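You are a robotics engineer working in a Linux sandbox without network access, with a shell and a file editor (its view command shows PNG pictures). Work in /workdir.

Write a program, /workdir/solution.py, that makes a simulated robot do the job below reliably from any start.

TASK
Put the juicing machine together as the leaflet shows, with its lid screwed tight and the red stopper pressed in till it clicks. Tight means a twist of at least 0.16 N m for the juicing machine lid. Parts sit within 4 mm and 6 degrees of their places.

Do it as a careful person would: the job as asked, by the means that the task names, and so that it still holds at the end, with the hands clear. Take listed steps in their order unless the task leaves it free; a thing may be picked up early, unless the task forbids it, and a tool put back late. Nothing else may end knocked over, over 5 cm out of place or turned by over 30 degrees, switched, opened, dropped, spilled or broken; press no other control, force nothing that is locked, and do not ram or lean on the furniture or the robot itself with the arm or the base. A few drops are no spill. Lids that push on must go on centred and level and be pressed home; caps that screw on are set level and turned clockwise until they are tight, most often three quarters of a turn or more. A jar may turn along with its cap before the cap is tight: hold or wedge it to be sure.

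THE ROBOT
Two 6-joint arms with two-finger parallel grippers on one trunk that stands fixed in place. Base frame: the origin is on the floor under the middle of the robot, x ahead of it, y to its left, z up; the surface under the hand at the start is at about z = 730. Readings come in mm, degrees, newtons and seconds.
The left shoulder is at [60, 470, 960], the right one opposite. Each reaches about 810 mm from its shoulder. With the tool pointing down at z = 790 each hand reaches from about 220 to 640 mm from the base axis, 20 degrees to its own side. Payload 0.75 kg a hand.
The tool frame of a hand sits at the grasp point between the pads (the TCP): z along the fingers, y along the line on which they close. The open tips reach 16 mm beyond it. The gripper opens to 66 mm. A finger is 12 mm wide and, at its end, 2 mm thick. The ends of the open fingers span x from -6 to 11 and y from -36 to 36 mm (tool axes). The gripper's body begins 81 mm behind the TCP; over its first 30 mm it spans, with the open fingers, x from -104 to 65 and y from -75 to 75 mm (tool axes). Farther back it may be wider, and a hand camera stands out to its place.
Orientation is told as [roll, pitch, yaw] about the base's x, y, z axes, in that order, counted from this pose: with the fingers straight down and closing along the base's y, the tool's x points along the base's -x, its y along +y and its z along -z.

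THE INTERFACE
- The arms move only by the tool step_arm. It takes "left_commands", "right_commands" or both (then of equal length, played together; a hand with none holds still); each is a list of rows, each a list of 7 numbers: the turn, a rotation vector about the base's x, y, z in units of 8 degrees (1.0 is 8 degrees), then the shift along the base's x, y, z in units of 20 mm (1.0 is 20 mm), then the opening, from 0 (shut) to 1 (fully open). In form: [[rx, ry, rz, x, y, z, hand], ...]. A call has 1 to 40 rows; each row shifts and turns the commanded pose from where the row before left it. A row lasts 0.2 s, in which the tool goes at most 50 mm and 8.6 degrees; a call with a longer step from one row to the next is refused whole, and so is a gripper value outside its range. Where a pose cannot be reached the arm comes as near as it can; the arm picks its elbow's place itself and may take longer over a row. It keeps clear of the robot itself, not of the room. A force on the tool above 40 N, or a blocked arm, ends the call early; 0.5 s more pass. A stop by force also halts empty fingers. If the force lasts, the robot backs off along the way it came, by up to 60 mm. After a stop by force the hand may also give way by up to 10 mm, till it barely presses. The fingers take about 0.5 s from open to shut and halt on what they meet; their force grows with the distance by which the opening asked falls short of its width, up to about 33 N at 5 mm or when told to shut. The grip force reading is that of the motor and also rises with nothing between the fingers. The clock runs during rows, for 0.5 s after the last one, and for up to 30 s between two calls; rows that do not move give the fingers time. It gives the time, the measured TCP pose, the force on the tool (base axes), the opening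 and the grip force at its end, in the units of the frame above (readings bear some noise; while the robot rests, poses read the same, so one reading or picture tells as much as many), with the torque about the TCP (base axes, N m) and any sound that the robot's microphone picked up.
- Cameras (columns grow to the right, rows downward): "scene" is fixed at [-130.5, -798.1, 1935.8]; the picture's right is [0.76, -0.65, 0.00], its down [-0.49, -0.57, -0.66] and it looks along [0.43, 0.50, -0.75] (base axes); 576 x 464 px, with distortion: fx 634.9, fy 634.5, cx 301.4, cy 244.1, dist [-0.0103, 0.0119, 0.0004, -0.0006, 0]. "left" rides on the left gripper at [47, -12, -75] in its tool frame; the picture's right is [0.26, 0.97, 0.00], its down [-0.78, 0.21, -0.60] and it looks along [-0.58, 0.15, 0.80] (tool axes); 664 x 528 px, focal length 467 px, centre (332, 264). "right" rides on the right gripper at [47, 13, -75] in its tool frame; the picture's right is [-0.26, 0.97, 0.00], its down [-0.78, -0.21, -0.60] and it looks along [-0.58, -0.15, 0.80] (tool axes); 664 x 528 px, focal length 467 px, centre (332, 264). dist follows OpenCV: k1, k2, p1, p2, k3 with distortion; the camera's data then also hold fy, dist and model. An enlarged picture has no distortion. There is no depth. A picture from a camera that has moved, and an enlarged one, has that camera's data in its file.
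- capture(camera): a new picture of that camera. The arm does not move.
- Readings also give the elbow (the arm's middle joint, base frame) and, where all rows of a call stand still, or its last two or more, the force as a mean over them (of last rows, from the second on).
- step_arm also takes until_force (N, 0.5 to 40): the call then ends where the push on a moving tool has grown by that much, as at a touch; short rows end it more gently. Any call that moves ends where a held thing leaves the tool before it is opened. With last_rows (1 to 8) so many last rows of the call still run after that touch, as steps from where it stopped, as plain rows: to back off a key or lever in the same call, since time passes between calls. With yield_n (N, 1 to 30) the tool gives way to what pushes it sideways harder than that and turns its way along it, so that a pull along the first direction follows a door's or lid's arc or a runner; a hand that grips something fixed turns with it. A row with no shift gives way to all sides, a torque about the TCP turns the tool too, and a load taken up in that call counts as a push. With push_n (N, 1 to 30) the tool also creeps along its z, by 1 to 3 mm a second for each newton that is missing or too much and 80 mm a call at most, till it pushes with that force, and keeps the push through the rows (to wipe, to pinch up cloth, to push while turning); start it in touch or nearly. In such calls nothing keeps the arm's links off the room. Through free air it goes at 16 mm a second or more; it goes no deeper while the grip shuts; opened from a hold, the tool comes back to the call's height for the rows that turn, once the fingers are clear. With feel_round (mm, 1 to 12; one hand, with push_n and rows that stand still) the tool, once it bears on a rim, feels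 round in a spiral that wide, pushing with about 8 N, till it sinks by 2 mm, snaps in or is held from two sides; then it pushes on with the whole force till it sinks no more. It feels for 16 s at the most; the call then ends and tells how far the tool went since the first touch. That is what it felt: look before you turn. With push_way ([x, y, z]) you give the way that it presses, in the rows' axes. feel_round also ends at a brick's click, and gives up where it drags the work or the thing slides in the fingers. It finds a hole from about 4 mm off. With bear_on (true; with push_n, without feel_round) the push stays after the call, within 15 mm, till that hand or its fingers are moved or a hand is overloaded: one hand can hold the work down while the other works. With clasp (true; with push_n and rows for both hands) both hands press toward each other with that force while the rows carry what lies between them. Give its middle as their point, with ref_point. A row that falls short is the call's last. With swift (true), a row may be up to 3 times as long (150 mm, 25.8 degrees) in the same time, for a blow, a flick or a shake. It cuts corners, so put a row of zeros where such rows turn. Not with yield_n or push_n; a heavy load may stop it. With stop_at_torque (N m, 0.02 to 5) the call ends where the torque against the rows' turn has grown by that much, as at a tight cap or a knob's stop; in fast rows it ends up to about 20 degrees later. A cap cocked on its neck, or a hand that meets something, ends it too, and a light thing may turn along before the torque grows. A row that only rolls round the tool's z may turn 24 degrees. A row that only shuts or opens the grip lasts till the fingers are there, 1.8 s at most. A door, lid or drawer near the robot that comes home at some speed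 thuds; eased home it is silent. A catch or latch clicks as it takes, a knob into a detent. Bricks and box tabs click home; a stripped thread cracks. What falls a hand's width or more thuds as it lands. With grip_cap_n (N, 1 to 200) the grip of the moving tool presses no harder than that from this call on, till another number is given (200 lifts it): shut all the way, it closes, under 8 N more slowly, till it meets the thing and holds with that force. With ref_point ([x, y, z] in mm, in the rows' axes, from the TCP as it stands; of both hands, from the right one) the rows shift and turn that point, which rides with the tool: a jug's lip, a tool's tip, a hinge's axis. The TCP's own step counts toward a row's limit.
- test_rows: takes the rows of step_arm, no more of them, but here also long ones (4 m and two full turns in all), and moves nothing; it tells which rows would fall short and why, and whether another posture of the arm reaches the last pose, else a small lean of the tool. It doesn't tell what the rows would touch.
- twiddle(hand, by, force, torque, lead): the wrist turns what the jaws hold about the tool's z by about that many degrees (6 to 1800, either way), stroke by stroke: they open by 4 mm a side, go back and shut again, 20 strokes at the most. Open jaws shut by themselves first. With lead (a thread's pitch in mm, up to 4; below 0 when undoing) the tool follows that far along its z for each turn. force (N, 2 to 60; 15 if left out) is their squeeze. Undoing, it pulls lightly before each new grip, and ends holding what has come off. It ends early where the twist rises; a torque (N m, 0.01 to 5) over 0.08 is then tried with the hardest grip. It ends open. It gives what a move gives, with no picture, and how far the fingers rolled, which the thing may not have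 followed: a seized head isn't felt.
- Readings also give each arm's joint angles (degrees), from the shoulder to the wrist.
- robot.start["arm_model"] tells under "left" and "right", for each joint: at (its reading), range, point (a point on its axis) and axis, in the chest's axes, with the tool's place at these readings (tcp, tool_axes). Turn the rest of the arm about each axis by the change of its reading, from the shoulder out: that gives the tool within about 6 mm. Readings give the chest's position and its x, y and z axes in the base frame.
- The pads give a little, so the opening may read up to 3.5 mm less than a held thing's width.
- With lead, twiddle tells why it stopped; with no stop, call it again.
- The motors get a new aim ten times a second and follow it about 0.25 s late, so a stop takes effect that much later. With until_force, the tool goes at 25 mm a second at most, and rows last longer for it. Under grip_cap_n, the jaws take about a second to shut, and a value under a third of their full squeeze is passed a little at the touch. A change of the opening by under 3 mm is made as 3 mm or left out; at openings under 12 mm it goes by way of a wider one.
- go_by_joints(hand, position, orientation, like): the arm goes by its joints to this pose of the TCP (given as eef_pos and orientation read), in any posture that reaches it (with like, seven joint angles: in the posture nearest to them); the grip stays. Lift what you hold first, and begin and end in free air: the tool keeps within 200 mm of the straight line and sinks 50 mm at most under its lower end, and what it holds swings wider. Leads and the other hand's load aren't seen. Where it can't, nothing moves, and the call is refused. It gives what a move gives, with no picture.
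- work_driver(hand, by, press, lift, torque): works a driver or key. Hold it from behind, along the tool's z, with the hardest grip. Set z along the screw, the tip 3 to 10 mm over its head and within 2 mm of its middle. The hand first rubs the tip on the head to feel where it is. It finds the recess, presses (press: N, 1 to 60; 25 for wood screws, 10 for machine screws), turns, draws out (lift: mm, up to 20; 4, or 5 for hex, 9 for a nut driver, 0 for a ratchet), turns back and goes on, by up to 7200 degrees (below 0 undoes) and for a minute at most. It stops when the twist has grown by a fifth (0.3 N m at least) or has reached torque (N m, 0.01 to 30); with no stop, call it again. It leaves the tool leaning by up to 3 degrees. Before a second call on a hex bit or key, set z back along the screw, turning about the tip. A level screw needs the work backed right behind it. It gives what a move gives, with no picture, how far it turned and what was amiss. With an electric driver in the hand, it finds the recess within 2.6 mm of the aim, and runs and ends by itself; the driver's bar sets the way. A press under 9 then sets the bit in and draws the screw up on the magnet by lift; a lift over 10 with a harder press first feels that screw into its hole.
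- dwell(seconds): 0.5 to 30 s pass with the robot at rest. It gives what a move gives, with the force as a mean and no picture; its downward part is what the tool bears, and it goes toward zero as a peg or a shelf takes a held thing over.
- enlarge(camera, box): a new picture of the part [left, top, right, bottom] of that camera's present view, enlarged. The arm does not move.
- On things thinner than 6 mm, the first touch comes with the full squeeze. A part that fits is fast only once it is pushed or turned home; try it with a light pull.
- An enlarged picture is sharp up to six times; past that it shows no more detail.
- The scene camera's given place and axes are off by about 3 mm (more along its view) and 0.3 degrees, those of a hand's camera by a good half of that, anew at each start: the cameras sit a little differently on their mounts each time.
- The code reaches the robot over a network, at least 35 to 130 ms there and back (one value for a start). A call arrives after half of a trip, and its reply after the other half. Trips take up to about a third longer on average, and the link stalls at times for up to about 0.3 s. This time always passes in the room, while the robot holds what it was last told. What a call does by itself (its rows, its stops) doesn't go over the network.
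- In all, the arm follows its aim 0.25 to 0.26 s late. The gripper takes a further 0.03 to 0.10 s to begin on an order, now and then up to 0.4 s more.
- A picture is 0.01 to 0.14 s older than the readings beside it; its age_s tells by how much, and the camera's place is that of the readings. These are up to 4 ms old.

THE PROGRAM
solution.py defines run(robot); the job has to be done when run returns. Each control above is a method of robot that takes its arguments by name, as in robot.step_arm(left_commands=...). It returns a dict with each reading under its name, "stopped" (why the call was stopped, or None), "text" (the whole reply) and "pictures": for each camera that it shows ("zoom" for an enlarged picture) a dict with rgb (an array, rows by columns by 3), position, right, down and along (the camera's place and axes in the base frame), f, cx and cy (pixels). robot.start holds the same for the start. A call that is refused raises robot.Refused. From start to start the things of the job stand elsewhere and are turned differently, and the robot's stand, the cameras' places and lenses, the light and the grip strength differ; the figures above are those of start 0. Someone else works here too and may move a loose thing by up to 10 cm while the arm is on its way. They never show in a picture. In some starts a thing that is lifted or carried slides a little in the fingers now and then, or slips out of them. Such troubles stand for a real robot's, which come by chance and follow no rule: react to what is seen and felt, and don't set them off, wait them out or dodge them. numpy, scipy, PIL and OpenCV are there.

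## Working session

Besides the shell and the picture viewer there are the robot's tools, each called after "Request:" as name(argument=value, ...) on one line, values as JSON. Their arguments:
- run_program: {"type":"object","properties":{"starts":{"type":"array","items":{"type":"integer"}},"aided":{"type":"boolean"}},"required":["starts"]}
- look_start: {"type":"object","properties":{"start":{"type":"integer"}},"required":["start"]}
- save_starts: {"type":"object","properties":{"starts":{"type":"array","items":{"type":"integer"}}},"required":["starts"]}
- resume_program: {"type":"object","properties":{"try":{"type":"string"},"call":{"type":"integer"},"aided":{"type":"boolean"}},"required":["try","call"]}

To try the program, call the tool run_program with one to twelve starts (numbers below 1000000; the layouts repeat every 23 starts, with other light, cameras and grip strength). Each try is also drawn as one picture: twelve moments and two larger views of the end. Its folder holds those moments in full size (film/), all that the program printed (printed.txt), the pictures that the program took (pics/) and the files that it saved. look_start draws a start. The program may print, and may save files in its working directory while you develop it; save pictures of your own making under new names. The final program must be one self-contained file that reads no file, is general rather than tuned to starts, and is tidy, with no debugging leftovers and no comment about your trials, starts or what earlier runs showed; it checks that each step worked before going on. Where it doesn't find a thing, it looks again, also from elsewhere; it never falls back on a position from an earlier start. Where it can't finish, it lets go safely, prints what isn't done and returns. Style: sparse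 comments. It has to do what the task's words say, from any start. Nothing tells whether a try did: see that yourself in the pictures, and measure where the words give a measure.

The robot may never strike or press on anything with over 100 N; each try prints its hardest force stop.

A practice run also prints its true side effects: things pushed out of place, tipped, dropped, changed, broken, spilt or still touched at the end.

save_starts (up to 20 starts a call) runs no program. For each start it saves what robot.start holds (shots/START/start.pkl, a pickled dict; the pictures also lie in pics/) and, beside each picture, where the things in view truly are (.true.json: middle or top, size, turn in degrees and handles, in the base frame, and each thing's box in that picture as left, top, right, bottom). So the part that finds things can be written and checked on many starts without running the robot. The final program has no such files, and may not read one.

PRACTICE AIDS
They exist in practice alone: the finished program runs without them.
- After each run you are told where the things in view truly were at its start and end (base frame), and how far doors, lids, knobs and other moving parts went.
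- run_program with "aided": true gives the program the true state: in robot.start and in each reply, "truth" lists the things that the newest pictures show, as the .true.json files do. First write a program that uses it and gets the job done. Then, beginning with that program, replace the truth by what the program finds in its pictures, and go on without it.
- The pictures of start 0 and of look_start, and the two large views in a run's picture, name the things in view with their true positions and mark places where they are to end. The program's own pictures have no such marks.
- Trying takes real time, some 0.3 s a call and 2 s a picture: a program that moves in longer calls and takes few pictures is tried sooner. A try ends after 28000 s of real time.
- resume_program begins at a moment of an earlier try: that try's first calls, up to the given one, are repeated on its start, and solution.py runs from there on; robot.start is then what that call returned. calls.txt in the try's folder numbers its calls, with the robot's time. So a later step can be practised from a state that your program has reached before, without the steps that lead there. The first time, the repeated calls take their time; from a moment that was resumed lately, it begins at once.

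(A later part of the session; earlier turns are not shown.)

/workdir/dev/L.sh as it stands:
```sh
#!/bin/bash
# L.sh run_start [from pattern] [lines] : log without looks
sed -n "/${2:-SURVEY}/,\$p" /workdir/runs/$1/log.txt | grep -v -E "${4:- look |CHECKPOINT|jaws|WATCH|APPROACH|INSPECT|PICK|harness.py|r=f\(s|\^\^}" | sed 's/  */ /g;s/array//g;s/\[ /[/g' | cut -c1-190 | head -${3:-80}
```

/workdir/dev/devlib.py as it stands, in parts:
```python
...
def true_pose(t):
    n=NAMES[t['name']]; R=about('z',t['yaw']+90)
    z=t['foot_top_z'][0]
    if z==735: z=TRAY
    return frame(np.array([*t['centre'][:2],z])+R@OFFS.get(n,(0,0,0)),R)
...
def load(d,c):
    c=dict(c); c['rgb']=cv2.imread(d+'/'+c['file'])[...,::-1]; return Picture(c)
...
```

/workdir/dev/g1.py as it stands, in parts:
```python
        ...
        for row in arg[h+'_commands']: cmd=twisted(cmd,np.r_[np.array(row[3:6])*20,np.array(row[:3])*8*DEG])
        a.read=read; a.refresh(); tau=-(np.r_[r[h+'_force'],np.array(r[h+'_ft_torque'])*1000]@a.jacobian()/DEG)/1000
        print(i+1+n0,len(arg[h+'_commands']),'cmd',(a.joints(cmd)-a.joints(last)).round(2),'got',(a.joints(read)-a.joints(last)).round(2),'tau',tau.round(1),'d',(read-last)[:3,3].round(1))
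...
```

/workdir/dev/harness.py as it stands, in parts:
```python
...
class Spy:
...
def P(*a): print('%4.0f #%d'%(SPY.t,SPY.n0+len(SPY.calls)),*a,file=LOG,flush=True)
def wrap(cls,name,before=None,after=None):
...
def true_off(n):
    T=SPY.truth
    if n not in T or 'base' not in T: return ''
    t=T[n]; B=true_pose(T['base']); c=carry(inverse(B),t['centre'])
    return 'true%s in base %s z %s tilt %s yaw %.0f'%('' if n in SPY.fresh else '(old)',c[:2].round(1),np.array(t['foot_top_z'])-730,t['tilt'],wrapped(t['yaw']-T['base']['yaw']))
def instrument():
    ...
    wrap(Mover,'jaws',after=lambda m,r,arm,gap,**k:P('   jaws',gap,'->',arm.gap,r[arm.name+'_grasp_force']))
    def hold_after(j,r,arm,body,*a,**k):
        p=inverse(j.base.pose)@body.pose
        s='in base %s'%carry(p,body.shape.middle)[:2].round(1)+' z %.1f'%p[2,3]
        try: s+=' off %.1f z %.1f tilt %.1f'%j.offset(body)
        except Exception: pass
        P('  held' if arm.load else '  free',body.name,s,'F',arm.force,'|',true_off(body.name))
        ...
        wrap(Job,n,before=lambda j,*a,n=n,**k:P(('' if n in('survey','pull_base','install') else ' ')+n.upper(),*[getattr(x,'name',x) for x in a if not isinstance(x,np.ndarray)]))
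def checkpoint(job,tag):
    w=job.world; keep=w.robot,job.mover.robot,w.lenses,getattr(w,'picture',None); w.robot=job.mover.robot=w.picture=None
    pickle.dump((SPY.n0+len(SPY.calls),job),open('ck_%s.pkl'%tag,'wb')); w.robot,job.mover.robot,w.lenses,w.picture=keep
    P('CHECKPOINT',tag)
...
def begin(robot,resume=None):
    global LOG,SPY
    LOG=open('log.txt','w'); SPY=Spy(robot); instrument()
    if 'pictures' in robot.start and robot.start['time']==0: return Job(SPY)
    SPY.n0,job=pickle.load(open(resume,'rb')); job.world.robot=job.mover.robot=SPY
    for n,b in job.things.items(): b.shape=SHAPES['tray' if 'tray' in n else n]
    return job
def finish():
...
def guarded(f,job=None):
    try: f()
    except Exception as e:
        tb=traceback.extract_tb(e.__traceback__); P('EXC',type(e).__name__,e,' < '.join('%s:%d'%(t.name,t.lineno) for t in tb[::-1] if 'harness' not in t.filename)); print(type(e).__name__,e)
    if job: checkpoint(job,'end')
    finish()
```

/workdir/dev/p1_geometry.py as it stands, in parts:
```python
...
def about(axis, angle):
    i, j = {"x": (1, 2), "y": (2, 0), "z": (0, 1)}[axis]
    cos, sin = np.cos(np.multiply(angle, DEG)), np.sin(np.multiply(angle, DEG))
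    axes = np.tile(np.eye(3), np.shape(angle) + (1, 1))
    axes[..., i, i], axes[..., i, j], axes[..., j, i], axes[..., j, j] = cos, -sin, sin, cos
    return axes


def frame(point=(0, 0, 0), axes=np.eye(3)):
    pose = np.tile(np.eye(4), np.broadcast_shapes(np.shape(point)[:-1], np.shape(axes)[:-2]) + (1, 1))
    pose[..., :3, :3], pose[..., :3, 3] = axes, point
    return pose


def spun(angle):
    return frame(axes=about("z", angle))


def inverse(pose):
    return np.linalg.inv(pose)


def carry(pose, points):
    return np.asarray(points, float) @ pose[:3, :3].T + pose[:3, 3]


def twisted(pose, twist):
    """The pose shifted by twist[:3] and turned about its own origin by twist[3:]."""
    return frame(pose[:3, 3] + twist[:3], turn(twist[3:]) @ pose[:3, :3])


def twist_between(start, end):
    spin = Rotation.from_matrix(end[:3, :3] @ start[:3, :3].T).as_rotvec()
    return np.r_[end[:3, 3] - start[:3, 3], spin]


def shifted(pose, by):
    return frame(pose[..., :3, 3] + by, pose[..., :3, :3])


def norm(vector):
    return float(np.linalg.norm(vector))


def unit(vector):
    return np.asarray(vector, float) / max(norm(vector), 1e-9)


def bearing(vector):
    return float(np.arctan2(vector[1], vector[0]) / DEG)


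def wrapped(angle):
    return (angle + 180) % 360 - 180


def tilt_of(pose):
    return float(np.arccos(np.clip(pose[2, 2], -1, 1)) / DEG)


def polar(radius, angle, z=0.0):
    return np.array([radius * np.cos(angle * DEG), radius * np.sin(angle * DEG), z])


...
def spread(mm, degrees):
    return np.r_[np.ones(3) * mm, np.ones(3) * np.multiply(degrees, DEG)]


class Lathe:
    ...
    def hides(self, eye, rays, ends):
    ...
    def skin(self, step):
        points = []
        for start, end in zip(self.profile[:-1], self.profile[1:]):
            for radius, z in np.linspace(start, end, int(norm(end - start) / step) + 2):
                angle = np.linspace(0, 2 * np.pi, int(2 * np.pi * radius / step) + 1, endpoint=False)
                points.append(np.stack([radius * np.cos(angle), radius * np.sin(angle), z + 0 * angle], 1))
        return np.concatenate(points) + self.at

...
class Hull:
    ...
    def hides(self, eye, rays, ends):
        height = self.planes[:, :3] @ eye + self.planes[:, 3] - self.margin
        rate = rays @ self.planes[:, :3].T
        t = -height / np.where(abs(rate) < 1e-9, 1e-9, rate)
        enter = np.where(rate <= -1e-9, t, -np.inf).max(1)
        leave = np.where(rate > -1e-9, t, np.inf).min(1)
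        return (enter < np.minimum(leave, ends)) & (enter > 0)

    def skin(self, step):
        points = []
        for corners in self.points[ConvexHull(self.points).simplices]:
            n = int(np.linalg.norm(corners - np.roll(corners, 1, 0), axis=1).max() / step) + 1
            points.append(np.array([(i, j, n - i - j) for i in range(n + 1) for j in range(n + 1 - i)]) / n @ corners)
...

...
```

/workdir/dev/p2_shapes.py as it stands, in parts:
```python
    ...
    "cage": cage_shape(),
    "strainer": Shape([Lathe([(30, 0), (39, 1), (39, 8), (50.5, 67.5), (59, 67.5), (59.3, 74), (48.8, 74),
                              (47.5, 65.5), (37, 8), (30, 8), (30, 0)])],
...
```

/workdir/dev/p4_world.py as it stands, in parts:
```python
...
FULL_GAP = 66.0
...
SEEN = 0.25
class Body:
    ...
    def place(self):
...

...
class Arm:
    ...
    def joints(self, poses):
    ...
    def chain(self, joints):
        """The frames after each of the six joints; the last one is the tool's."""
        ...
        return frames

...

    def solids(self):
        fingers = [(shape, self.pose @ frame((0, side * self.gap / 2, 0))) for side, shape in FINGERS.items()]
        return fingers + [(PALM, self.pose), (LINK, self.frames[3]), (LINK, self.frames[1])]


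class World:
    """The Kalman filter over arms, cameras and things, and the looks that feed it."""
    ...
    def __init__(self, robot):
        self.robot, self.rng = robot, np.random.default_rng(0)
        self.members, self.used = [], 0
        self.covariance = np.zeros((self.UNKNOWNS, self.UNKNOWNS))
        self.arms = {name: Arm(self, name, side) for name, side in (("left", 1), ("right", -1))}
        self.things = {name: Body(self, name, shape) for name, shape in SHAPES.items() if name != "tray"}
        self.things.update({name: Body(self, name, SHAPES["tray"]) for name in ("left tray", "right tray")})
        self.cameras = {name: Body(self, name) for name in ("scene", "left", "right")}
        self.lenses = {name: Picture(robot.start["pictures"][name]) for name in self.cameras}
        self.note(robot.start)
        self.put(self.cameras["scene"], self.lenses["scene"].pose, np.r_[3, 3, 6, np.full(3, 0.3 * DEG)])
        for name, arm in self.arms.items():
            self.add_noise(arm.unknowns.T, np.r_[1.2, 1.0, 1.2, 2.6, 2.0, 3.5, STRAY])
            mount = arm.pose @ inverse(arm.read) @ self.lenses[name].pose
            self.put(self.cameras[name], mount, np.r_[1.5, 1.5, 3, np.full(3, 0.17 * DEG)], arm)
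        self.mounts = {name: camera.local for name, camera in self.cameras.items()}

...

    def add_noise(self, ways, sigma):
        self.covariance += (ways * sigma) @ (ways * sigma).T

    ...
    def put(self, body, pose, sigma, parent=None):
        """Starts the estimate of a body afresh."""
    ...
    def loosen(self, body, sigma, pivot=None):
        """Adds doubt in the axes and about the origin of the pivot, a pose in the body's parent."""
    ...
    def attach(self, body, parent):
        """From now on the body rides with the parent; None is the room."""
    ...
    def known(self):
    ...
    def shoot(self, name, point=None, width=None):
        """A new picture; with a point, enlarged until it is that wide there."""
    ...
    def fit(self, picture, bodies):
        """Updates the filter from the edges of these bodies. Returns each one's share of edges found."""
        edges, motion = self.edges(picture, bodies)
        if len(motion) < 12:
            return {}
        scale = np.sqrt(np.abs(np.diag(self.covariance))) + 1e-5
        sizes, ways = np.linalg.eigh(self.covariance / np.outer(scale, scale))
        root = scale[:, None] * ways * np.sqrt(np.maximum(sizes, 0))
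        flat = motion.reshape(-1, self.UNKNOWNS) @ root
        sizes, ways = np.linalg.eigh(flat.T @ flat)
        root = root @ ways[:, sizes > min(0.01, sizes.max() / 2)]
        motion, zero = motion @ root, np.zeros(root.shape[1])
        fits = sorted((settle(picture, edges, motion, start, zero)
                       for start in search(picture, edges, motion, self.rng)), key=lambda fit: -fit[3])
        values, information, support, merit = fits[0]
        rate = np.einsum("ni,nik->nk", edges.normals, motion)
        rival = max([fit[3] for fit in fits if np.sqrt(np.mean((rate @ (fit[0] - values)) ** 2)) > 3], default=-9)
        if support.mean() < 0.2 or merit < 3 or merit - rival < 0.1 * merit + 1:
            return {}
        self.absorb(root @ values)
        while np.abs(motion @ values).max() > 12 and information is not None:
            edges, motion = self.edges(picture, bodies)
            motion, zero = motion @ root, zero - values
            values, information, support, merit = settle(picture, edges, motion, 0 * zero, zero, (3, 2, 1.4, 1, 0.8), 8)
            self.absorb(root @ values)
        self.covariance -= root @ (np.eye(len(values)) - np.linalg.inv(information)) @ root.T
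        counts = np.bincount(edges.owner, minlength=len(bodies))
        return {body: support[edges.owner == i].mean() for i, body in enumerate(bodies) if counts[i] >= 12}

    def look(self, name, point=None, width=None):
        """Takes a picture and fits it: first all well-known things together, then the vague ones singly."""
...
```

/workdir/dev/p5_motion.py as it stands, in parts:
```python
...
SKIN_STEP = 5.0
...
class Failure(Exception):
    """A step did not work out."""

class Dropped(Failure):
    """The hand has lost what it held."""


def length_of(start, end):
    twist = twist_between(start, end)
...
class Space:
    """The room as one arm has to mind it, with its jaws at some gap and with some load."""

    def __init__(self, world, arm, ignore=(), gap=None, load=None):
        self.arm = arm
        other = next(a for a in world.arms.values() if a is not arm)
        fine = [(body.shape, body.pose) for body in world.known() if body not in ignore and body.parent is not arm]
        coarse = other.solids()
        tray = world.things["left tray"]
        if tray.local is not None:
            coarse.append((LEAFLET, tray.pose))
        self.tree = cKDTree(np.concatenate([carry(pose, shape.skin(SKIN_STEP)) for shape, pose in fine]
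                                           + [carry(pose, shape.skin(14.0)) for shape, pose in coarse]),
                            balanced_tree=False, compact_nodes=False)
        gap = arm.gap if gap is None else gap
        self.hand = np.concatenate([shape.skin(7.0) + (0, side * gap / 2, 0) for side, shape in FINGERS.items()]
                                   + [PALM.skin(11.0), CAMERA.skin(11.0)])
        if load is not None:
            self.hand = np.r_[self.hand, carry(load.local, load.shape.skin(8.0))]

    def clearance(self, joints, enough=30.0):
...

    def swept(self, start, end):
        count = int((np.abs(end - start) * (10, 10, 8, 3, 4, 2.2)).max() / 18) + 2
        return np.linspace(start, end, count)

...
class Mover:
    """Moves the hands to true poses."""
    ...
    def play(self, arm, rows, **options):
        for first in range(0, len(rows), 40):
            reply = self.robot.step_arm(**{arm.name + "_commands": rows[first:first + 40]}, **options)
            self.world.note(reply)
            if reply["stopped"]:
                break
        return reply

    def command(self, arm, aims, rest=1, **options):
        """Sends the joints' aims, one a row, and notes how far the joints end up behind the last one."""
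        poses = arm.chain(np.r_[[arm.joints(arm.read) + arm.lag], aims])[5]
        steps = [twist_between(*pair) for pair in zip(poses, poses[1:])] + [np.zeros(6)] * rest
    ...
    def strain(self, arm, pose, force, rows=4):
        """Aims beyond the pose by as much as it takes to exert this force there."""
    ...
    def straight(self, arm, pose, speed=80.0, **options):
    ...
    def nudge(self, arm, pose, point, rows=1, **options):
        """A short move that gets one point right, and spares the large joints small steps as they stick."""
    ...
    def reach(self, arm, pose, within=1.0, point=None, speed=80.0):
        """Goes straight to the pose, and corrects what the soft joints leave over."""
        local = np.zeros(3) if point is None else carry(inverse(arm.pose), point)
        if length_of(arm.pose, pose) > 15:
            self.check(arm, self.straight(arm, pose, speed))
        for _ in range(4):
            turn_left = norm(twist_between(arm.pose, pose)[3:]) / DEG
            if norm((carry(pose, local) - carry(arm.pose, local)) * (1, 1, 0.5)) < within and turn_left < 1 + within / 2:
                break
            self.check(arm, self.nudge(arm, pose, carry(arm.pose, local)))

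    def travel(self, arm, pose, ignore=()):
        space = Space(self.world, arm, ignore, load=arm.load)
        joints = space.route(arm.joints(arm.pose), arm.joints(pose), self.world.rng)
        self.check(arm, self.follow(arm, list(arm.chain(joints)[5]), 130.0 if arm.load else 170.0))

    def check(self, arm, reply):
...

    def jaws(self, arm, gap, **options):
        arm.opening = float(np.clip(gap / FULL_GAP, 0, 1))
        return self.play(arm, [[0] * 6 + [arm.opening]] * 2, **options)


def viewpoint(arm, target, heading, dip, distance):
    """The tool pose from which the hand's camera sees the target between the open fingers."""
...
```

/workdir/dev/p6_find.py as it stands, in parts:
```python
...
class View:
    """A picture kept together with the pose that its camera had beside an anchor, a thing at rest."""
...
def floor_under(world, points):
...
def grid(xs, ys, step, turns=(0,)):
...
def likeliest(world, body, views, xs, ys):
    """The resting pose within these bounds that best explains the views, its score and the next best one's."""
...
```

View /tmp/a.png

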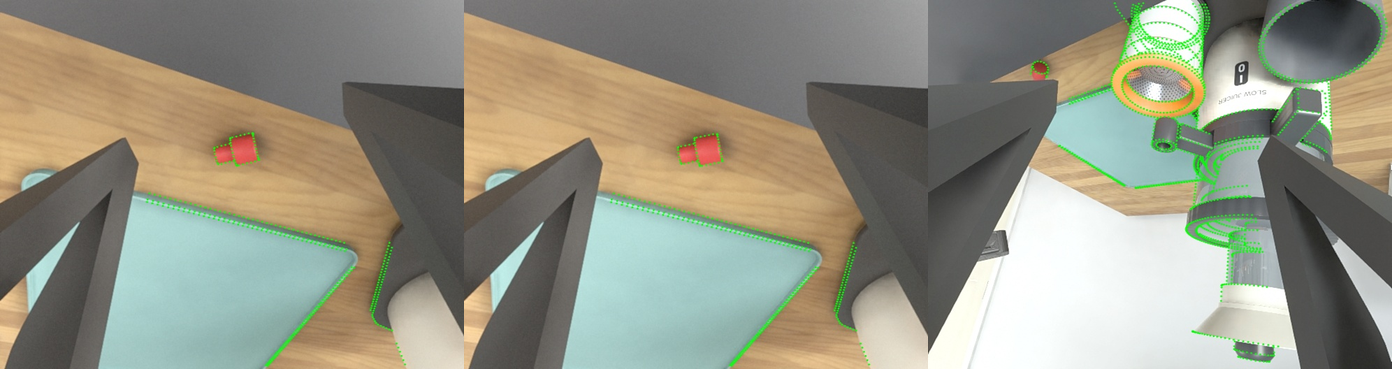

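```bash
cd /workdir; cp dev/p7_job.py dev/old_p7.txt; python - <<'E'
s=open('dev/p4_world.py').read()
s=s.replace('''    def solids(self):
        fingers = [(shape, self.pose @ frame((0, side * self.gap / 2, 0))) for side, shape in FINGERS.items()]
        return fingers + [(PALM, self.pose), (LINK, self.frames[3]), (LINK, self.frames[1])]
''','''    def solids(self, pose=None):
        pose, frames = (self.pose, self.frames) if pose is None else (pose, self.chain(self.joints(pose)))
        fingers = [(shape, pose @ frame((0, side * self.gap / 2, 0))) for side, shape in FINGERS.items()]
        return fingers + [(PALM, pose), (LINK, frames[3]), (LINK, frames[1])]
''')
s=s.replace('''        """Updates the filter from the edges of these bodies. Returns each one's share of edges found."""
        edges, motion = self.edges(picture, bodies)
        if len(motion) < 12:
            return {}
''','''        """Updates the filter from the edges of these bodies. Returns the share found for each that should show."""
        edges, motion = self.edges(picture, bodies)
        missed = {body: 0.0 for i, body in enumerate(bodies) if (edges.owner == i).sum() >= 12}
        if not missed:
            return {}
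''')
s=s.replace("merit - rival < 0.1 * merit + 1:\n            return {}","merit - rival < 0.1 * merit + 1:\n            return missed")
s=s.replace('''        counts = np.bincount(edges.owner, minlength=len(bodies))
        return {body: support[edges.owner == i].mean() for i, body in enumerate(bodies) if counts[i] >= 12}
''','''        return {body: support[edges.owner == i].mean() for i, body in enumerate(bodies) if (edges.owner == i).sum() >= 12}
''')
open('dev/p4_world.py','w').write(s)

s=open('dev/p5_motion.py').read()
s=s.replace("def __init__(self, world, arm, ignore=(), gap=None, load=None):\n        self.arm = arm\n        other = next(a for a in world.arms.values() if a is not arm)\n",
"def __init__(self, world, arm, ignore=(), gap=None, busy=()):\n        self.arm, other = arm, world.other(arm)\n")
s=s.replace("        coarse = other.solids()\n","        coarse = [] if other in ignore else other.solids() + [solid for pose in busy for solid in other.solids(pose)]\n")
s=s.replace("        if load is not None:\n            self.hand = np.r_[self.hand, carry(load.local, load.shape.skin(8.0))]","        if arm.load and arm.load not in ignore:\n            self.hand = np.r_[self.hand, carry(arm.load.local, arm.load.shape.skin(8.0))]")
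s=s.replace("    def swept(self",'''    def cost(self, *stations, margin=16.0):
        """How awkward each way of working is, given the tool poses that it takes; infinite if it cannot be done."""
        slack = np.min([self.arm.slack(poses) for poses in stations], axis=0)
        cost = np.where(slack > 2, (np.maximum(14 - slack, 0) / 5) ** 2, np.inf)
        fit = np.isfinite(cost)
        if fit.any():
            clear = np.min([self.clearance(self.arm.joints(poses[fit]), margin) for poses in stations], axis=0)
            cost[fit] += np.where(clear > margin - 14, ((margin - clear) / 5) ** 2, np.inf)
        return cost

    def swept(self''')
s=s.replace('''            self.check(arm, self.nudge(arm, pose, carry(arm.pose, local)))

    def travel(self, arm, pose, ignore=()):
        space = Space(self.world, arm, ignore, load=arm.load)
''','''            self.check(arm, self.nudge(arm, pose, carry(arm.pose, local)))
        if norm(arm.place - pose[:3, 3]) > 7:
            raise Failure(f"the {arm.name} hand falls short")

    def travel(self, arm, pose, ignore=()):
        space = Space(self.world, arm, ignore)
''')
s=s.replace('''        if reply["stopped"]:
            raise Failure(f"the {arm.name} arm was stopped: {reply['stopped']}")
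''','''        if reply["stopped"]:
            raise Failure(f"the {arm.name} arm was {reply['stopped']}")

    def relax(self, arm):
        """Takes back whatever push the arm exerts, so that it does not spring when let free."""
        self.strain(arm, arm.pose, np.zeros(3), 2)
''')
s=s.replace('''

class Dropped(Failure):
    """The hand has lost what it held."""
''','')
open('dev/p5_motion.py','w').write(s)
s=open('dev/p4_world.py').read()
s=s.replace("    def add_noise(self","    def other(self, arm):\n        return next(other for other in self.arms.values() if other is not arm)\n\n    def add_noise(self")
open('dev/p4_world.py','w').write(s)
E
cat > dev/p7_job.py <<'E'
# ---------------------------------------------------------------- how each part is held and where it goes

class Grip:
    """The finger tips take a part at this radius and height, across this width, opened to this gap.

    The hand leans outward to suit a sloping wall, and may slant about the line on which it closes.
    """

    def __init__(self, radius, height, width, gap, slants=(0, 12, 24), lean=0.0, force=200):
        self.width, self.gap, self.force = width, gap, force
        self.back = about("y", lean) @ UP
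        each = np.array(sorted({*slants, *(-slant for slant in slants)}) * 2)
        flips = np.repeat((0, 180), len(each) // 2)
        axes = about("y", lean) @ np.array([[0, 1, 0], [1, 0, 0], [0, 0, -1]]) @ about("z", flips) @ about("y", each)
        self.poses = frame((radius, 0, height) - 11 * axes[:, :, 2], axes)
        self.cost = ((np.abs(each) - slants[0]) / 30) ** 2


class Seat:
    """The place of a part on the one below it, and the heights above that place that matter on the way in.

    The part clears everything at `top`, is lined up at each of the `gates`, may be let go once it
    is down to `engaged`, and is held no lower than `floor`.
    """

    def __init__(self, below, local, top, gates, engaged, floor=-3):
        self.below, self.local = below, local
        self.top, self.gates, self.engaged, self.floor = top, gates, engaged, floor

    @property
    def pose(self):
        return self.below.pose @ self.local if self.below else self.local

    def offset(self, body):
        """How far the part is from here: sideways, in height and in tilt."""
        gap = body.place - self.pose[:3, 3]
        return norm(gap[:2]), gap[2], tilt_of(inverse(self.pose) @ body.pose)


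GRIPS = {"base": Grip(67.2, 151, 5, 26, (0, 15, 25, 35, 45)),
         "beaker": Grip(40.6, 82, 3, 24, lean=3.9), "cup": Grip(40.6, 82, 3, 24, lean=3.9),
         "sieve": Grip(40.7, 27, 10.5, 28), "bowl": Grip(62.6, 69, 3, 24, lean=1.5),
         "seal": Grip(0, 16, 38, 52, (0, 8, 16), force=4), "cage": Grip(55.4, 59, 5, 22),
         "strainer": Grip(52.8, 67.5, 11, 27, lean=16), "auger": Grip(0, 68, 21.4, 40, (0, 12, 24, 36)),
         "lid": Grip(0, 64, 54, 66, (0, 12, 24, 36)), "hopper": Grip(46, 35, 2.5, 20, (0, 12), lean=42),
         "pusher": Grip(0, 74, 31, 50, (24, 36, 48, 60)), "stopper": Grip(0, 24, 21.8, 42, (45, 60, 75, 90))}
PRESSES = {"seal": Grip(0, 24, 0, 28, (0, 4)), "stopper": Grip(0, 37, 0, 8, (0, 10, 20))}
SEATS = {"beaker": ("base", polar(RING_RADIUS, JUICE_SIDE, PLATE_TOP), 4, [4], 6),
         "cup": ("base", polar(RING_RADIUS, PULP_SIDE, PLATE_TOP), 4, [4], 6),
         "sieve": ("beaker", UP * 68.5, 22, [12], 6),
         "bowl": ("base", UP * DECK, 46, [16], 11),
         "seal": ("base", UP * DECK, 85, [46, 16], 18, 11),
         "cage": ("bowl", UP * 5, 80, [80], 36, 28),
         "strainer": ("bowl", UP * 5, 80, [24], 28, 21),
         "auger": ("base", UP * (DECK + 20), 65, [26], 20),
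         "lid": ("bowl", UP * 79, 21, [6], 3),
         "hopper": ("lid", UP * 65, 16, [16], 8),
         "pusher": ("hopper", UP * -32, 76, [50], 25),
         "stopper": ("bowl", polar(SPOUT_RADIUS, JUICE_SIDE, 10), 14, [14], 11)}
SIDES = {"left": ("lid", "bowl", "hopper", "auger", "pusher"),
         "right": ("sieve", "cage", "strainer", "cup", "beaker", "seal", "stopper")}
TURNS = spun(np.arange(0, 360, 15))
PADS = frame((0, 0, 11))
HOVER = 25.0
LID_TRAVEL, LID_TURN, LID_TORQUE = 5.0, 270.0, 0.38


# ---------------------------------------------------------------- looking

class Eyes:
    """Finds the parts and keeps their estimates fresh."""

    def __init__(self, world, mover):
        self.world, self.mover, self.things = world, mover, world.things

    def view(self, arm, target, size, dips, subject=None, busy=()):
        """Looks at a spot from where the least is in the way; the other hand is about to take the busy poses."""
        world, other = self.world, self.world.other(arm)
        options = np.array([(swing, dip, far) for swing in range(-45, 46, 15) for dip in dips for far in (0, 60, 130)])
        poses = np.array([viewpoint(arm, target, bearing(target - arm.shoulder) + swing, dip, 170 + 2.2 * size + far)
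                          for swing, dip, far in options])
        cost = Space(world, arm, gap=FULL_GAP, busy=busy).cost(poses, margin=44) / 2
        cost += (((options - (0, dips[0], 0)) / (45, 25, 90)) ** 2).sum(1)
        screens = [(body.shape, body.pose) for body in world.known() if body is not subject]
        screens += other.solids(busy[0] if busy else None)
        points = target + [polar(0.7 * size, angle, z * size) for angle in range(0, 360, 45) for z in (-0.6, 0.6)]
        for i in np.argsort(cost)[:25]:
            eye = carry(poses[i], world.cameras[arm.name].local[:3, 3])
            cost[i] += 8 * np.any([shape.hides(pose, eye, points) for shape, pose in screens], axis=0).mean() - 8
            cost[i] += min(length_of(arm.pose, poses[i]) / 60, 1)
        if not np.isfinite(cost.min()):
            raise Failure(f"the {arm.name} hand finds no place to look from")
        if arm.opening < 1:
            self.mover.jaws(arm, FULL_GAP)
        if length_of(arm.pose, poses[cost.argmin()]) > 20:
            self.mover.travel(arm, poses[cost.argmin()])
        return world.look(arm.name)

    def watch(self, arm, body, pose, busy):
        """Sets this hand's camera on the part's coming pose."""
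        self.view(arm, carry(pose, body.shape.middle), min(body.shape.size, 75), (28, 15, 42), body, busy)

    def examine(self, body, arms):
        """Looks at a part with these hands' cameras and the fixed one. Returns the best share of it found."""
        found = [self.world.look(arm.name) for arm in arms]
        found.append(self.world.look("scene", carry(body.pose, body.shape.middle), 2 * body.shape.size + 110))
        return max(each.get(body, 0) for each in found)

    def survey(self):
        world = self.world
        for arm in world.arms.values():
            self.mover.travel(arm, viewpoint(arm, np.array([520, 0, 745]), -45 * arm.side, 42, 520))
        tiles = [View(world, world.shoot("scene", np.array([470, y, 760]), 480), world.cameras["scene"])
                 for y in (330, 0, -330)]
        for name, xs, ys in (("base", (450, 660), (-110, 140)), ("left tray", (450, 600), (220, 490)),
                             ("right tray", (450, 600), (-440, -180))):
            body = self.things[name]
            world.put(body, likeliest(world, body, tiles, xs, ys)[0], np.r_[15, 15, 0.3, 0.002, 0.002, 2 * DEG])
            for tile in tiles:
                world.fit(tile.picture, [body])
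            body.vague = False
        for arm in world.arms.values():
            world.look(arm.name)
        for arm in world.arms.values():
            views = (tiles[:2] if arm.name == "left" else tiles[1:]) + self.scan(arm)
            for name in SIDES[arm.name]:
                self.assume(self.things[name], self.seek(self.things[name], views, arm))

    def scan(self, arm):
        """Views of this hand's half of the table."""
        views = []
        for x, y, heading, dip in ((520, 230, -45, 65), (520, 330, 0, 72), (300, 300, -25, 82)):
            self.mover.travel(arm, viewpoint(arm, np.array([x, y * arm.side, 745]), heading * arm.side, dip, 410))
            self.world.look(arm.name)
            views.append(View(self.world, self.world.picture, self.things[arm.name + " tray"]))
        return views

    def seek(self, body, views, arm):
        return likeliest(self.world, body, views, (200, 730), sorted((30 * arm.side, 620 * arm.side)))[0]

    def assume(self, body, pose):
        """The body rests on the table at about this pose."""
        self.world.put(body, pose, np.zeros(6))
        self.world.loosen(body, np.r_[4, 4, 0.3, 0.002, 0.002, 3 * DEG], frame(pose[:3, 3]))
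        if body.name == "stopper":
            self.world.loosen(body, spread(1, 5))

    def inspect(self, arm, body):
        """Finds a loose part anew from near by, as it may have been moved; failing that, all over the table."""
        world = self.world
        for size in (body.shape.size, 100, body.shape.size):
            middle = carry(body.pose, body.shape.middle)
            body.vague = True
            self.view(arm, middle, max(size, 50), (62, 50, 74), body)
            view = View(world, world.picture, self.things[arm.name + " tray"])
            self.assume(body, likeliest(world, body, [view], *(middle[:2, None] + (-130, 130)))[0])
            if world.look(arm.name).get(body, 0) > 0.35:
                return
            if size == 100:
                self.assume(body, self.seek(body, self.scan(arm), arm))
            else:
                self.assume(body, shifted(body.pose, (middle - carry(body.pose, body.shape.middle)) * (1, 1, 0)))
        raise Failure(f"cannot find the {body.name}")


# ---------------------------------------------------------------- handling

class Hands:
    """Takes parts, sets them down, presses and turns them."""

    def __init__(self, world, mover, eyes):
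        self.world, self.mover, self.eyes, self.base = world, mover, eyes, world.things["base"]

    def stations(self, seat, holds):
        """The lowest and the highest tool poses of setting a part on the seat with these holds."""
        return [shifted(seat.pose @ holds, UP * height) for height in (max(seat.floor, 0), seat.top + HOVER)]

    def backward(self, body, hold):
        """The way along which the fingers leave the part."""
        if body.name == "stopper":
            return UP
        return body.pose[:3, :3] @ about("z", bearing(hold[:3, 3])) @ GRIPS[body.name].back

    def choose(self, arm, body, seat):
        """The best hold for taking the part to the seat, and the tool's pose there."""
        grip = GRIPS[body.name]
        space = Space(self.world, arm, [body, self.world.other(arm)], grip.gap)
        turns = TURNS[:, None] @ spun(bearing(body.pose[2, :3]) + 90 if body.name == "stopper" else 0)
        holds = turns @ grip.poses
        taking = body.pose @ holds
        backs = np.array([[self.backward(body, hold) for hold in row] for row in holds])
        take = space.cost(taking, shifted(taking, 50 * backs)) + grip.cost + 0.3 * self.world.rng.random(holds.shape[:2])
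        if body.name == "stopper":
            take[np.abs(taking[..., 2, 1]) > 0.1] = np.inf
        total = take[:, None] + space.cost(*self.stations(seat, holds))
        if body.name in KEYED:
            total[~np.eye(len(turns), dtype=bool)] = np.inf
        i, j, k = np.unravel_index(total.argmin(), total.shape)
        return holds[i, k], seat.pose @ holds[j, k], total.min()

    def approach(self, arm, body, hold, gap, back, clear):
        """Brings the fingers to the hold from this far back, where they are clear, looking twice on the way."""
        world, mover = self.world, self.mover
        mover.travel(arm, shifted(body.pose @ hold, back * (clear + 35)))
        world.loosen(body, np.r_[1, 1, 0, 0, 0, 0], frame(body.local[:3, 3]))
        if self.eyes.examine(body, [arm]) < SEEN:
            raise Failure(f"the {body.name} is not where it was")
        mover.jaws(arm, gap)
        mover.reach(arm, shifted(body.pose @ hold, back * clear), 2.0)
        if self.eyes.examine(body, [arm]) < SEEN:
            raise Failure(f"the {body.name} is not where it was")
        mover.reach(arm, body.pose @ hold, 1.2, speed=50)

    def pick(self, arm, body, hold):
        world, mover, grip = self.world, self.mover, GRIPS[body.name]
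        clear = 26 if body.name == "stopper" else max(body.shape.height - hold[2, 3], -5) + 22
        self.approach(arm, body, hold, grip.gap, self.backward(body, hold), clear)
        mover.jaws(arm, 0, grip_cap_n=grip.force)
        if not max(grip.width - 4.5, 0.3) < arm.gap < grip.width + 4:
            raise Failure(f"the fingers missed the {body.name}")
        world.attach(body, arm)
        arm.load = body
        mover.check(arm, mover.straight(arm, shifted(arm.pose, UP * 30), 50))
        self.check_hold(arm, 1.5, [arm])

    def holding(self, arm):
        return arm.load is not None and arm.gap > max(GRIPS[arm.load.name].width - 6, 0.3)

    def check_hold(self, arm, slip, arms):
        """Finds out how the part now lies in the fingers."""
        for doubt in (slip, 4):
            self.world.loosen(arm.load, spread(doubt, 2 * doubt), PADS)
            if self.holding(arm) and self.eyes.examine(arm.load, arms) >= SEEN:
                return
        raise Failure(f"lost hold or sight of the {arm.load.name}")

    def goal(self, arm, seat, planned, height, aside=0):
        """The tool pose, near the planned one, that holds the load this high above the seat."""
        pose, local = shifted(seat.pose, UP * height + aside), arm.load.local
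        if arm.load.name not in KEYED:
            axes = pose[:3, :3].T @ planned[:3, :3] @ local[:3, :3]
            pose = pose @ spun(np.arctan2(axes[1, 0] - axes[0, 1], axes[0, 0] + axes[1, 1]) / DEG)
        return pose @ inverse(local)

    def sink(self, arm, seat, planned, floor, aside):
        """Lowers the load in short steps, till it bears on something or is down to this height."""
        aim = height = seat.offset(arm.load)[1]
        while height > floor + 2 and height - aim < 4.5 and aim > floor - 4:
            aim = min(aim, height) - 3
            reply = self.mover.nudge(arm, self.goal(arm, seat, planned, aim, aside), arm.load.place, touching=True)
            height = seat.offset(arm.load)[1]
            if reply["stopped"]:
                break
        self.mover.relax(arm)

    def lower(self, arm, seat, planned):
        """Takes the load through the seat's gates; where it catches, it is raised and tried a little to one side."""
        mover, body = self.mover, arm.load
        cameras = [arm, self.world.other(arm)] if seat.below else [arm]
        mover.travel(arm, self.goal(arm, seat, planned, seat.top + HOVER))
        self.check_hold(arm, 1.5, cameras)
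        if seat.top > seat.gates[0] + 5:
            mover.reach(arm, self.goal(arm, seat, planned, seat.top + 8), 2.0, body.place, 40)
        tried = []
        while len(tried) < 14:
            gate = max([gate for gate in seat.gates if gate < seat.offset(body)[1] + 4] + seat.gates[-1:])
            aside = polar(0.6 * np.sqrt(tried.count(gate)), 137.5 * len(tried))
            tried.append(gate)
            mover.reach(arm, self.goal(arm, seat, planned, gate + 7, aside), 1.5, body.place, 40)
            self.check_hold(arm, 0.5, cameras)
            mover.reach(arm, self.goal(arm, seat, planned, gate + 4, aside), 0.7, body.place, 40)
            self.sink(arm, seat, planned, max([g + 7 for g in seat.gates if g < gate] + [seat.floor]), aside)
            self.check_hold(arm, 1, cameras)
            if seat.offset(body)[1] < seat.engaged:
                return
        raise Failure(f"the {body.name} does not go in")

    def release(self, arm):
        """Opens the fingers and draws them off the part."""
        body, mover = arm.load, self.mover
        back = self.backward(body, inverse(body.local))
        self.world.attach(body, None)
        arm.load = None
        mover.jaws(arm, GRIPS[body.name].gap, grip_cap_n=200)
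        mover.straight(arm, shifted(arm.pose, back * 30), 50)

    def free_spot(self, arm, body):
        """A seat on the table, away from everything, where this hand works well."""
        spots = grid((260, 561), sorted((150 * arm.side, 481 * arm.side)), 15.0).astype(float)
        spots[:, 2] = floor_under(self.world, spots)
        points = np.concatenate([carry(other.pose, other.shape.skin(SKIN_STEP))
                                 for other in self.world.known() if other is not body])
        room = cKDTree(points[points[:, 2] > TRAY + 2, :2]).query(spots[:, :2])[0] - max(body.shape.radius, 25)
        cost = (np.maximum(45 - room, 0) / 8) ** 2 + (np.linalg.norm((spots - (410, 330 * arm.side, 0))[:, :2], axis=1) / 100) ** 2
        spot = spots[cost.argmin()]
        pose = frame(spot, about("z", bearing(body.pose[:3, 0])))
        if body.name == "stopper":
            pose = frame(spot, about("z", bearing(arm.shoulder - spot))) @ LYING
        return Seat(None, pose, 5, [2], 8)

    def set_aside(self, arm):
        """Sets the load down on the table."""
        body = arm.load
        seat = self.free_spot(arm, body)
        if body.name in KEYED:
            seats = [Seat(None, seat.pose @ turn, 5, [2], 8) for turn in TURNS]
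            holds, poses = inverse(body.local), np.array([seat.pose for seat in seats])
        else:
            seats, holds, poses = [seat] * len(TURNS), TURNS @ inverse(body.local), seat.pose
        best = Space(self.world, arm, [body]).cost(poses @ holds, shifted(poses @ holds, UP * 30)).argmin()
        self.lower(arm, seats[best], (poses @ holds)[best])
        self.release(arm)
        self.eyes.assume(body, frame(np.r_[body.place[:2], seat.pose[2, 3]], seats[best].pose[:3, :3]))

    def press(self, arm, body, seat):
        """Pushes the part straight down with the finger tips, ever harder. Returns what was heard."""
        world, mover, grip = self.world, self.mover, PRESSES[body.name]
        holds = TURNS[:, None] @ grip.poses
        poses = seat.pose @ holds
        space = Space(world, arm, [body, world.other(arm)], grip.gap)
        cost = space.cost(poses, shifted(poses, UP * 60)) + 10 * grip.cost
        cost += np.linalg.norm(poses[..., :3, 0] - arm.pose[:3, 0], axis=-1) / 2
        hold = holds.reshape(-1, 4, 4)[cost.argmin()]
        if not np.isfinite(cost.min()):
            raise Failure(f"no way to press the {body.name}")
        raised = max(seat.offset(body)[1], 0) + 6
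        if length_of(arm.pose, shifted(seat.pose @ hold, UP * (raised + 20))) > 25:
            mover.travel(arm, shifted(seat.pose @ hold, UP * (raised + 20)))
        self.eyes.examine(body, [arm, world.other(arm)])
        mover.jaws(arm, grip.gap)
        mover.reach(arm, shifted(seat.pose @ hold, UP * raised), 1.0, speed=40)
        heard = ""
        for push in np.arange(3, 30, 1.5):
            home = seat.pose @ hold
            reply = mover.strain(arm, shifted(home, UP * (arm.place[2] - home[2, 3] - 1)), -push * UP, 2)
            heard += str(reply.get("sound", ""))
            if reply["stopped"] or "click" in heard or arm.force[2] > 32:
                break
        mover.relax(arm)
        mover.straight(arm, shifted(arm.pose, UP * 35), 50)
        return heard

    def screw(self, arm, lid):
        """Turns the lid clockwise by its chute. Returns how far it went before it was tight."""
        world, mover, turned = self.world, self.mover, 0.0
        upright = frame(carry(lid.pose, (0, 0, 62)), DOWN_POSE)
        hold = inverse(lid.pose) @ upright @ spun(-155 - (arm.joints(upright) - arm.offsets)[5])
        self.eyes.watch(world.other(arm), lid, lid.pose, [lid.pose @ hold @ spun(angle) for angle in (0, 90, 180, 270)])
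        self.approach(arm, lid, hold, FULL_GAP, UP, 42)
        for force in (24, 24, 200, 200):
            mover.jaws(arm, 0, grip_cap_n=force)
            mover.strain(arm, arm.pose, -3 * UP)
            start, torque = arm.joints(arm.read)[5], 0.0
            while arm.joints(arm.read)[5] < 150 and torque < LID_TORQUE:
                left = min(int((160 - arm.joints(arm.read)[5]) / 6), 40)
                if mover.roll(arm, 6, left, stop_at_torque=0.25)["stopped"]:
                    for _ in range(10):
                        torque = mover.roll(arm, 2, 1)[arm.name + "_ft_torque"][2]
                        if torque >= LID_TORQUE or arm.joints(arm.read)[5] > 160:
                            break
            turned += arm.joints(arm.read)[5] - start
            mover.relax(arm)
            mover.jaws(arm, FULL_GAP, grip_cap_n=200)
            if torque >= LID_TORQUE:
                mover.straight(arm, shifted(arm.pose, UP * 55), 50)
                return turned
            mover.straight(arm, shifted(arm.pose, UP * 45), 50)
            mover.roll(arm, -8, int((arm.joints(arm.read)[5] + 155) / 8), 0)
            mover.reach(arm, shifted(lid.pose @ hold, -UP * 2), 1.2, speed=50)
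        raise Failure("the lid does not get tight")


# ---------------------------------------------------------------- the job

class Job:
    def __init__(self, robot):
        self.world = World(robot)
        self.mover = Mover(self.world)
        self.eyes = Eyes(self.world, self.mover)
        self.hands = Hands(self.world, self.mover, self.eyes)
        self.things, self.arms, self.base = self.world.things, self.world.arms, self.world.things["base"]
        self.seats = {name: Seat(self.things[below], frame(point), *heights)
                      for name, (below, point, *heights) in SEATS.items()}

    def nearest_arm(self):
        return min(self.arms.values(), key=lambda arm: norm(arm.shoulder - self.base.place))

    def pull_base(self):
        """Draws the base nearer by its collar, since the hands cannot point down where it stands."""
        world, mover, base, grip = self.world, self.mover, self.base, GRIPS["base"]
        arm = self.nearest_arm()
        other = world.other(arm)
        holds = spun(180) @ grip.poses
        space = Space(world, arm, [base, other], grip.gap)
        ends = [pose @ holds for pose in (base.pose, frame((375, *base.place[1:]), base.pose[:3, :3]))]
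        best = (2 * grip.cost + sum(space.cost(poses, shifted(poses, UP * 40)) for poses in ends)).argmin()
        hold = holds[best]
        self.eyes.view(other, np.array([(base.place[0] + 330) / 2, base.place[1], TABLE + 100]), 90, (32, 45), base,
                       [poses[best] for poses in ends])
        self.hands.approach(arm, base, hold, grip.gap, UP, 26)
        mover.jaws(arm, 0)
        height, drag, stalls = arm.place[2], 10.0, 0
        for _ in range(30):
            step = self.next_pull()
            if norm(step) < 6:
                break
            # The waist is weak, so a base that sticks is rocked along the arm's own line.
            step = step + (stalls > 0) * (-1) ** stalls * 14 * unit((arm.shoulder - arm.place) * (1, 1, 0))
            steer = np.clip(-bearing(base.pose[:3, 0]), -4, 4)
            before = arm.place
            aim = frame(np.r_[(before + step)[:2], height], about("z", steer) @ (base.pose @ hold)[:3, :3])
            mover.strain(arm, aim, drag * unit(step) + 8 * UP)
            moved = (arm.place - before) * (1, 1, 0)
            stalls = stalls + 1 if moved @ step < 0.25 * norm(step) ** 2 else 0
            drag = np.clip(norm(arm.force[:2]), 8, 25)
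            base.local = shifted(base.pose, moved)
            world.loosen(base, np.r_[3, 3, 0, 0, 0, 2 * DEG])
            world.look("scene", base.place + UP * 60, 400)
            world.look(other.name)
        mover.relax(arm)
        mover.jaws(arm, grip.gap)
        mover.straight(arm, shifted(arm.pose, UP * 50))
        world.loosen(base, np.r_[2, 2, 0, 0, 0, 1 * DEG])
        self.eyes.examine(base, [other])

    def next_pull(self):
        """The next step toward where both arms can best work on the base, with its plate clear of everything."""
        others = np.concatenate([carry(body.pose, body.shape.skin(SKIN_STEP))
                                 for body in self.world.known() if body is not self.base])
        tree, rim = cKDTree(others[:, :2]), carry(self.base.pose, self.base.shape.solids[0].skin(10.0))
        options = []
        for slant in np.arange(-0.6, 0.61, 0.1):
            steps = np.arange(0, 300, 5)[:, None] * unit((-1, slant, 0))
            clear = tree.query((rim + steps[:, None])[..., :2], distance_upper_bound=25)[0].min(1)
            clear = np.minimum.accumulate(np.r_[25, clear[1:] + max(20 - clear[0], 0) * 0.8 ** np.arange(1, 60)])
            places = self.base.place + steps
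            left, right = (np.linalg.norm((places - arm.shoulder)[:, :2], axis=1) for arm in self.arms.values())
            excess = [(20 - clear) / 4, (np.minimum(left, right) - 525) / 6, (right - 580) / 12, (left - 620) / 12,
                      (378 - places[:, 0]) / 8]
            cost = (np.maximum(excess, 0) ** 2).sum(0) + (steps[:, 1] / 60) ** 2
            options.append((cost.min(), steps[cost.argmin()]))
        step = min(options, key=lambda option: option[0])[1]
        return step * min(22 / max(norm(step), 1), 1)

    def arm_for(self, body):
        return self.arms["left" if body.name in SIDES["left"] else "right"]

    def bring(self, body):
        """Takes the part from where it is to its seat."""
        hands, arm, seat = self.hands, self.arm_for(body), self.seats[body.name]
        if body.parent is None:
            self.eyes.inspect(arm, body)
        hold, planned, cost = hands.choose(arm, body, seat)
        if cost > 30:
            hold, _, cost = hands.choose(arm, body, hands.free_spot(arm, body))
            if not np.isfinite(cost):
                raise Failure(f"no way to hold the {body.name}")
            hands.pick(arm, body, hold)
            hands.set_aside(arm)
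            self.eyes.inspect(arm, body)
            hold, planned, cost = hands.choose(arm, body, seat)
        if not np.isfinite(cost):
            raise Failure(f"no way to bring the {body.name} to its place")
        busy = [shifted(planned, UP * height) for height in (seat.gates[-1], seat.floor, seat.top + HOVER)]
        self.eyes.watch(self.world.other(arm), body, shifted(seat.pose, UP * seat.gates[-1]), busy + [body.pose @ hold])
        hands.pick(arm, body, hold)
        hands.lower(arm, seat, planned)
        hands.release(arm)
        self.world.attach(body, self.base)

    def locate(self, body, drop):
        """Finds the part on the machine, where it may have sunk by as much as this."""
        world, seat = self.world, self.seats[body.name]
        world.loosen(seat.below, np.r_[0.5, 0.5, 0, 0, 0, DEG * (seat.below is not self.base)])
        start = body.pose
        for pose, doubt in ((shifted(start, -UP * drop), spread(1.5, 2)), (start, spread(3, 4))):
            world.put(body, pose, doubt, self.base)
            if self.eyes.examine(body, self.arms.values()) > 0.3:
                return
        body.parent, body.local = None, start
        raise Failure(f"cannot see the {body.name} on the machine")

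    def seated(self, body):
        aside, height, tilt = self.seats[body.name].offset(body)
        return body.parent is self.base and aside < 3.5 and height < 2.5 and tilt < 2.5

    def install(self, name):
        body, seat = self.things[name], self.seats[name]
        self.bring(body)
        self.locate(body, 0 if name in PRESSES else seat.offset(body)[1])
        if name in PRESSES:
            self.hands.press(self.arm_for(body), body, seat)
            self.locate(body, seat.offset(body)[1])
        if name == "lid":
            self.hands.screw(self.nearest_arm(), body)
            self.world.loosen(self.things["bowl"], np.r_[1, 1, 0, 0, 0, 3 * DEG])
            self.locate(body, LID_TRAVEL)
        if not self.seated(body):
            raise Failure(f"the {name} is not seated")
E
python - <<'E'
s=open('/workdir/dev/p5_motion.py').read()
s=s.replace("    def jaws(self",'''    def roll(self, arm, step, count, lead=5.0 / 270, **options):
        """Turns the upright hand clockwise by some steps; it sinks by the lead for each degree."""
        row = [0, 0, -step / 8, 0, 0, -step * lead / 20, arm.opening]
        before = arm.chain(arm.joints(arm.read) + arm.lag)[5]
        reply = self.play(arm, [row] * count + [[0] * 6 + [arm.opening]], **options)
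        aim = twisted(before, count * np.r_[0, 0, -step * lead, 0, 0, -step * DEG])
        arm.lag = np.zeros(6) if reply["stopped"] else wrapped(arm.joints(aim) - arm.joints(arm.read))
        return reply

    def jaws(self''')
open('/workdir/dev/p5_motion.py','w').write(s)

s=open('/workdir/dev/harness.py').read()
a=s.index("    def hold_after("); b=s.index("def checkpoint(")
s=s[:a]+'''    def exam_after(e,r,body,*a,**k):
        j=JOB; p=inverse(j.base.pose)@body.pose; arm=body.parent if isinstance(body.parent,Arm) else None
        s='%.2f in base %s'%(r,carry(p,body.shape.middle)[:2].round(1))+' z %.1f'%p[2,3]
        if body.name in j.seats and j.seats[body.name].offset(body)[0]<60: s+=' off %.1f z %.1f tilt %.1f'%j.seats[body.name].offset(body)
        P('  held' if arm else '  free',body.name,s,*(('F',arm.force) if arm else ()),'|',true_off(body.name))
    wrap(Eyes,'examine',after=exam_after)
    wrap(Hands,'choose',after=lambda j,r,arm,body,*a,**k:P(' choose',body.name,'cost %.1f'%r[2],'z at pick',(body.pose@r[0])[:3,2],'put',r[1][:3,2],r[1][:3,3].round()))
    def strain_after(m,r,arm,pose,force,*a,**k):
        if force[2]<0: P('   strain',force[2],'z %.1f'%(arm.place[2]-730),twist_between(arm.pose,pose)[:2].round(1),arm.force)
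    wrap(Mover,'strain',after=strain_after)
    wrap(Mover,'roll',after=lambda m,r,arm,*a,**k:P('   roll',a,'j6 %.0f'%arm.joints(arm.read)[5],'z %.1f'%(arm.place[2]-730),r[arm.name+'_ft_torque'][2],arm.force))
    wrap(Job,'next_pull',after=lambda j,r,*a:P('  pull',r,'base',j.base.place.round(1),'%.1f'%bearing(j.base.pose[:,0]),'true',true_pose(SPY.truth['base'])[:2,3].round() if 'base' in SPY.truth else '',SPY.truth.get('base',{}).get('yaw',-90)+90,[a.force for a in j.arms.values()]))
    for cls,ns in ((Job,('pull_base','install','recover','locate','finish')),(Eyes,('survey','inspect','watch','scan')),(Hands,('approach','pick','lower','release','press','screw','set_aside'))):
        for n in ns: wrap(cls,n,before=lambda j,*a,n=n,**k:P(('' if n in('survey','pull_base','install') else ' ')+n.upper(),*[getattr(x,'name',x) for x in a if isinstance(x,(str,Body,Arm,Exception))]))
'''+s[b:]
s=s.replace('''    global LOG,SPY
    LOG=open('log.txt','w'); SPY=Spy(robot); instrument()
    if 'pictures' in robot.start and robot.start['time']==0: return Job(SPY)
    SPY.n0,job=pickle.load(open(resume,'rb')); job.world.robot=job.mover.robot=SPY
    for n,b in job.things.items(): b.shape=SHAPES['tray' if 'tray' in n else n]
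    return job''','''    global LOG,SPY,JOB
    LOG=open('log.txt','w'); SPY=Spy(robot); instrument()
    if 'pictures' in robot.start and robot.start['time']==0: JOB=Job(SPY); return JOB
    SPY.n0,old=pickle.load(open(resume,'rb')); JOB=rebuild(old,SPY)
    return JOB
def rebuild(old,robot):
    w=old.world; w.robot=robot
    for n,b in w.things.items(): b.shape=SHAPES['tray' if 'tray' in n else n]
    keep=devlib.World; devlib.World=lambda r:w
    job=Job(robot); devlib.World=keep
    for k in ('done',):
        if hasattr(old,k): setattr(job,k,getattr(old,k))
    return job''')
open('/workdir/dev/harness.py','w').write(s)
E
cat > solution.py <<'E'
import sys; sys.path.insert(0,'/workdir/dev')
from harness import *
import harness
def run(robot):
    job=begin(robot,'/workdir/runs/029_start0/ck_end.pkl')
    def go():
        job.install('stopper')
    guarded(go,job)
E
```

```text
(no output)
```

Request:
resume_program(try="029_start0", call=646, aided=true)

```text
start 0: the program ran to its end; ended at 746 s after 3 calls; force stops 0; side effects: none; picture: runs/033_start0/film.png
truly, at the start (base frame, mm): juicing machine base middle [484.0, -5.0, 823.0], turned -84.0 degrees; pulp cup middle [399.0, -449.0, 782.0], turned 63.0 degrees; juice beaker middle [476.0, -228.0, 782.0], turned -90.0 degrees; froth sieve middle [392.0, -329.0, 750.0], turned -90.0 degrees; juicing bowl middle [564.0, 390.0, 777.0], turned -87.0 degrees; shaft seal middle [484.0, -332.0, 744.0], turned -49.0 degrees; wiper cage middle [601.0, -253.0, 766.0], turned -90.0 degrees; strainer basket middle [602.0, -403.0, 772.0], turned -90.0 degrees; juicing auger middle [477.0, 229.0, 775.0], turned -87.0 degrees; feed hopper middle [602.0, 236.0, 757.0], turned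 -87.0 degrees; food pusher middle [359.0, 240.0, 780.0], turned 98.0 degrees; juicing machine lid middle [398.0, 388.0, 775.0], turned -87.0 degrees; spout stopper middle [255.0, -331.0, 741.0], turned -58.0 degrees; juicing machine fittings tray middle [502.0, -328.0, 734.0], turned -90.0 degrees
truly, at the end (base frame, mm): juicing machine base middle [322.0, -35.0, 823.0], turned -92.0 degrees; pulp cup middle [260.0, 40.0, 791.0], turned -99.0 degrees; juice beaker middle [255.0, -106.0, 788.0], turned 8.0 degrees; froth sieve middle [255.0, -106.0, 825.0], turned 45.0 degrees; juicing bowl middle [342.0, -36.0, 912.0], turned -90.0 degrees; feed hopper middle [360.0, -36.0, 1031.0], turned -140.0 degrees; food pusher middle [360.0, -37.0, 1022.0], turned -161.0 degrees; juicing machine lid middle [361.0, -37.0, 985.0], turned 33.0 degrees; spout stopper middle [255.0, -331.0, 741.0], turned -58.0 degrees; juicing machine fittings tray middle [502.0, -328.0, 734.0], turned -90.0 degrees
Failure no way to hold the stopper
```

```bash
cd /workdir; dev/L.sh 033_start0 "INSTALL" 90 " look |jaws [2-6]|APPROACH|reach"
```

```text
 742 #646 INSTALL stopper
 742 #646 INSPECT right stopper
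 746 #649 choose stopper cost inf z at pick [-0.04 0.06 1. ] put [-1. 0.04 -0. ] [284. -100. 905.]
 746 #649 choose stopper cost inf z at pick [-0.04 0.06 1. ] put [0. -0. 1.] [403. -334. 735.]
 746 #649 EXC Failure no way to hold the stopper bring:457 < install:489 < go:7
 746 #649 CHECKPOINT end
 746 #649 cpu 2
```

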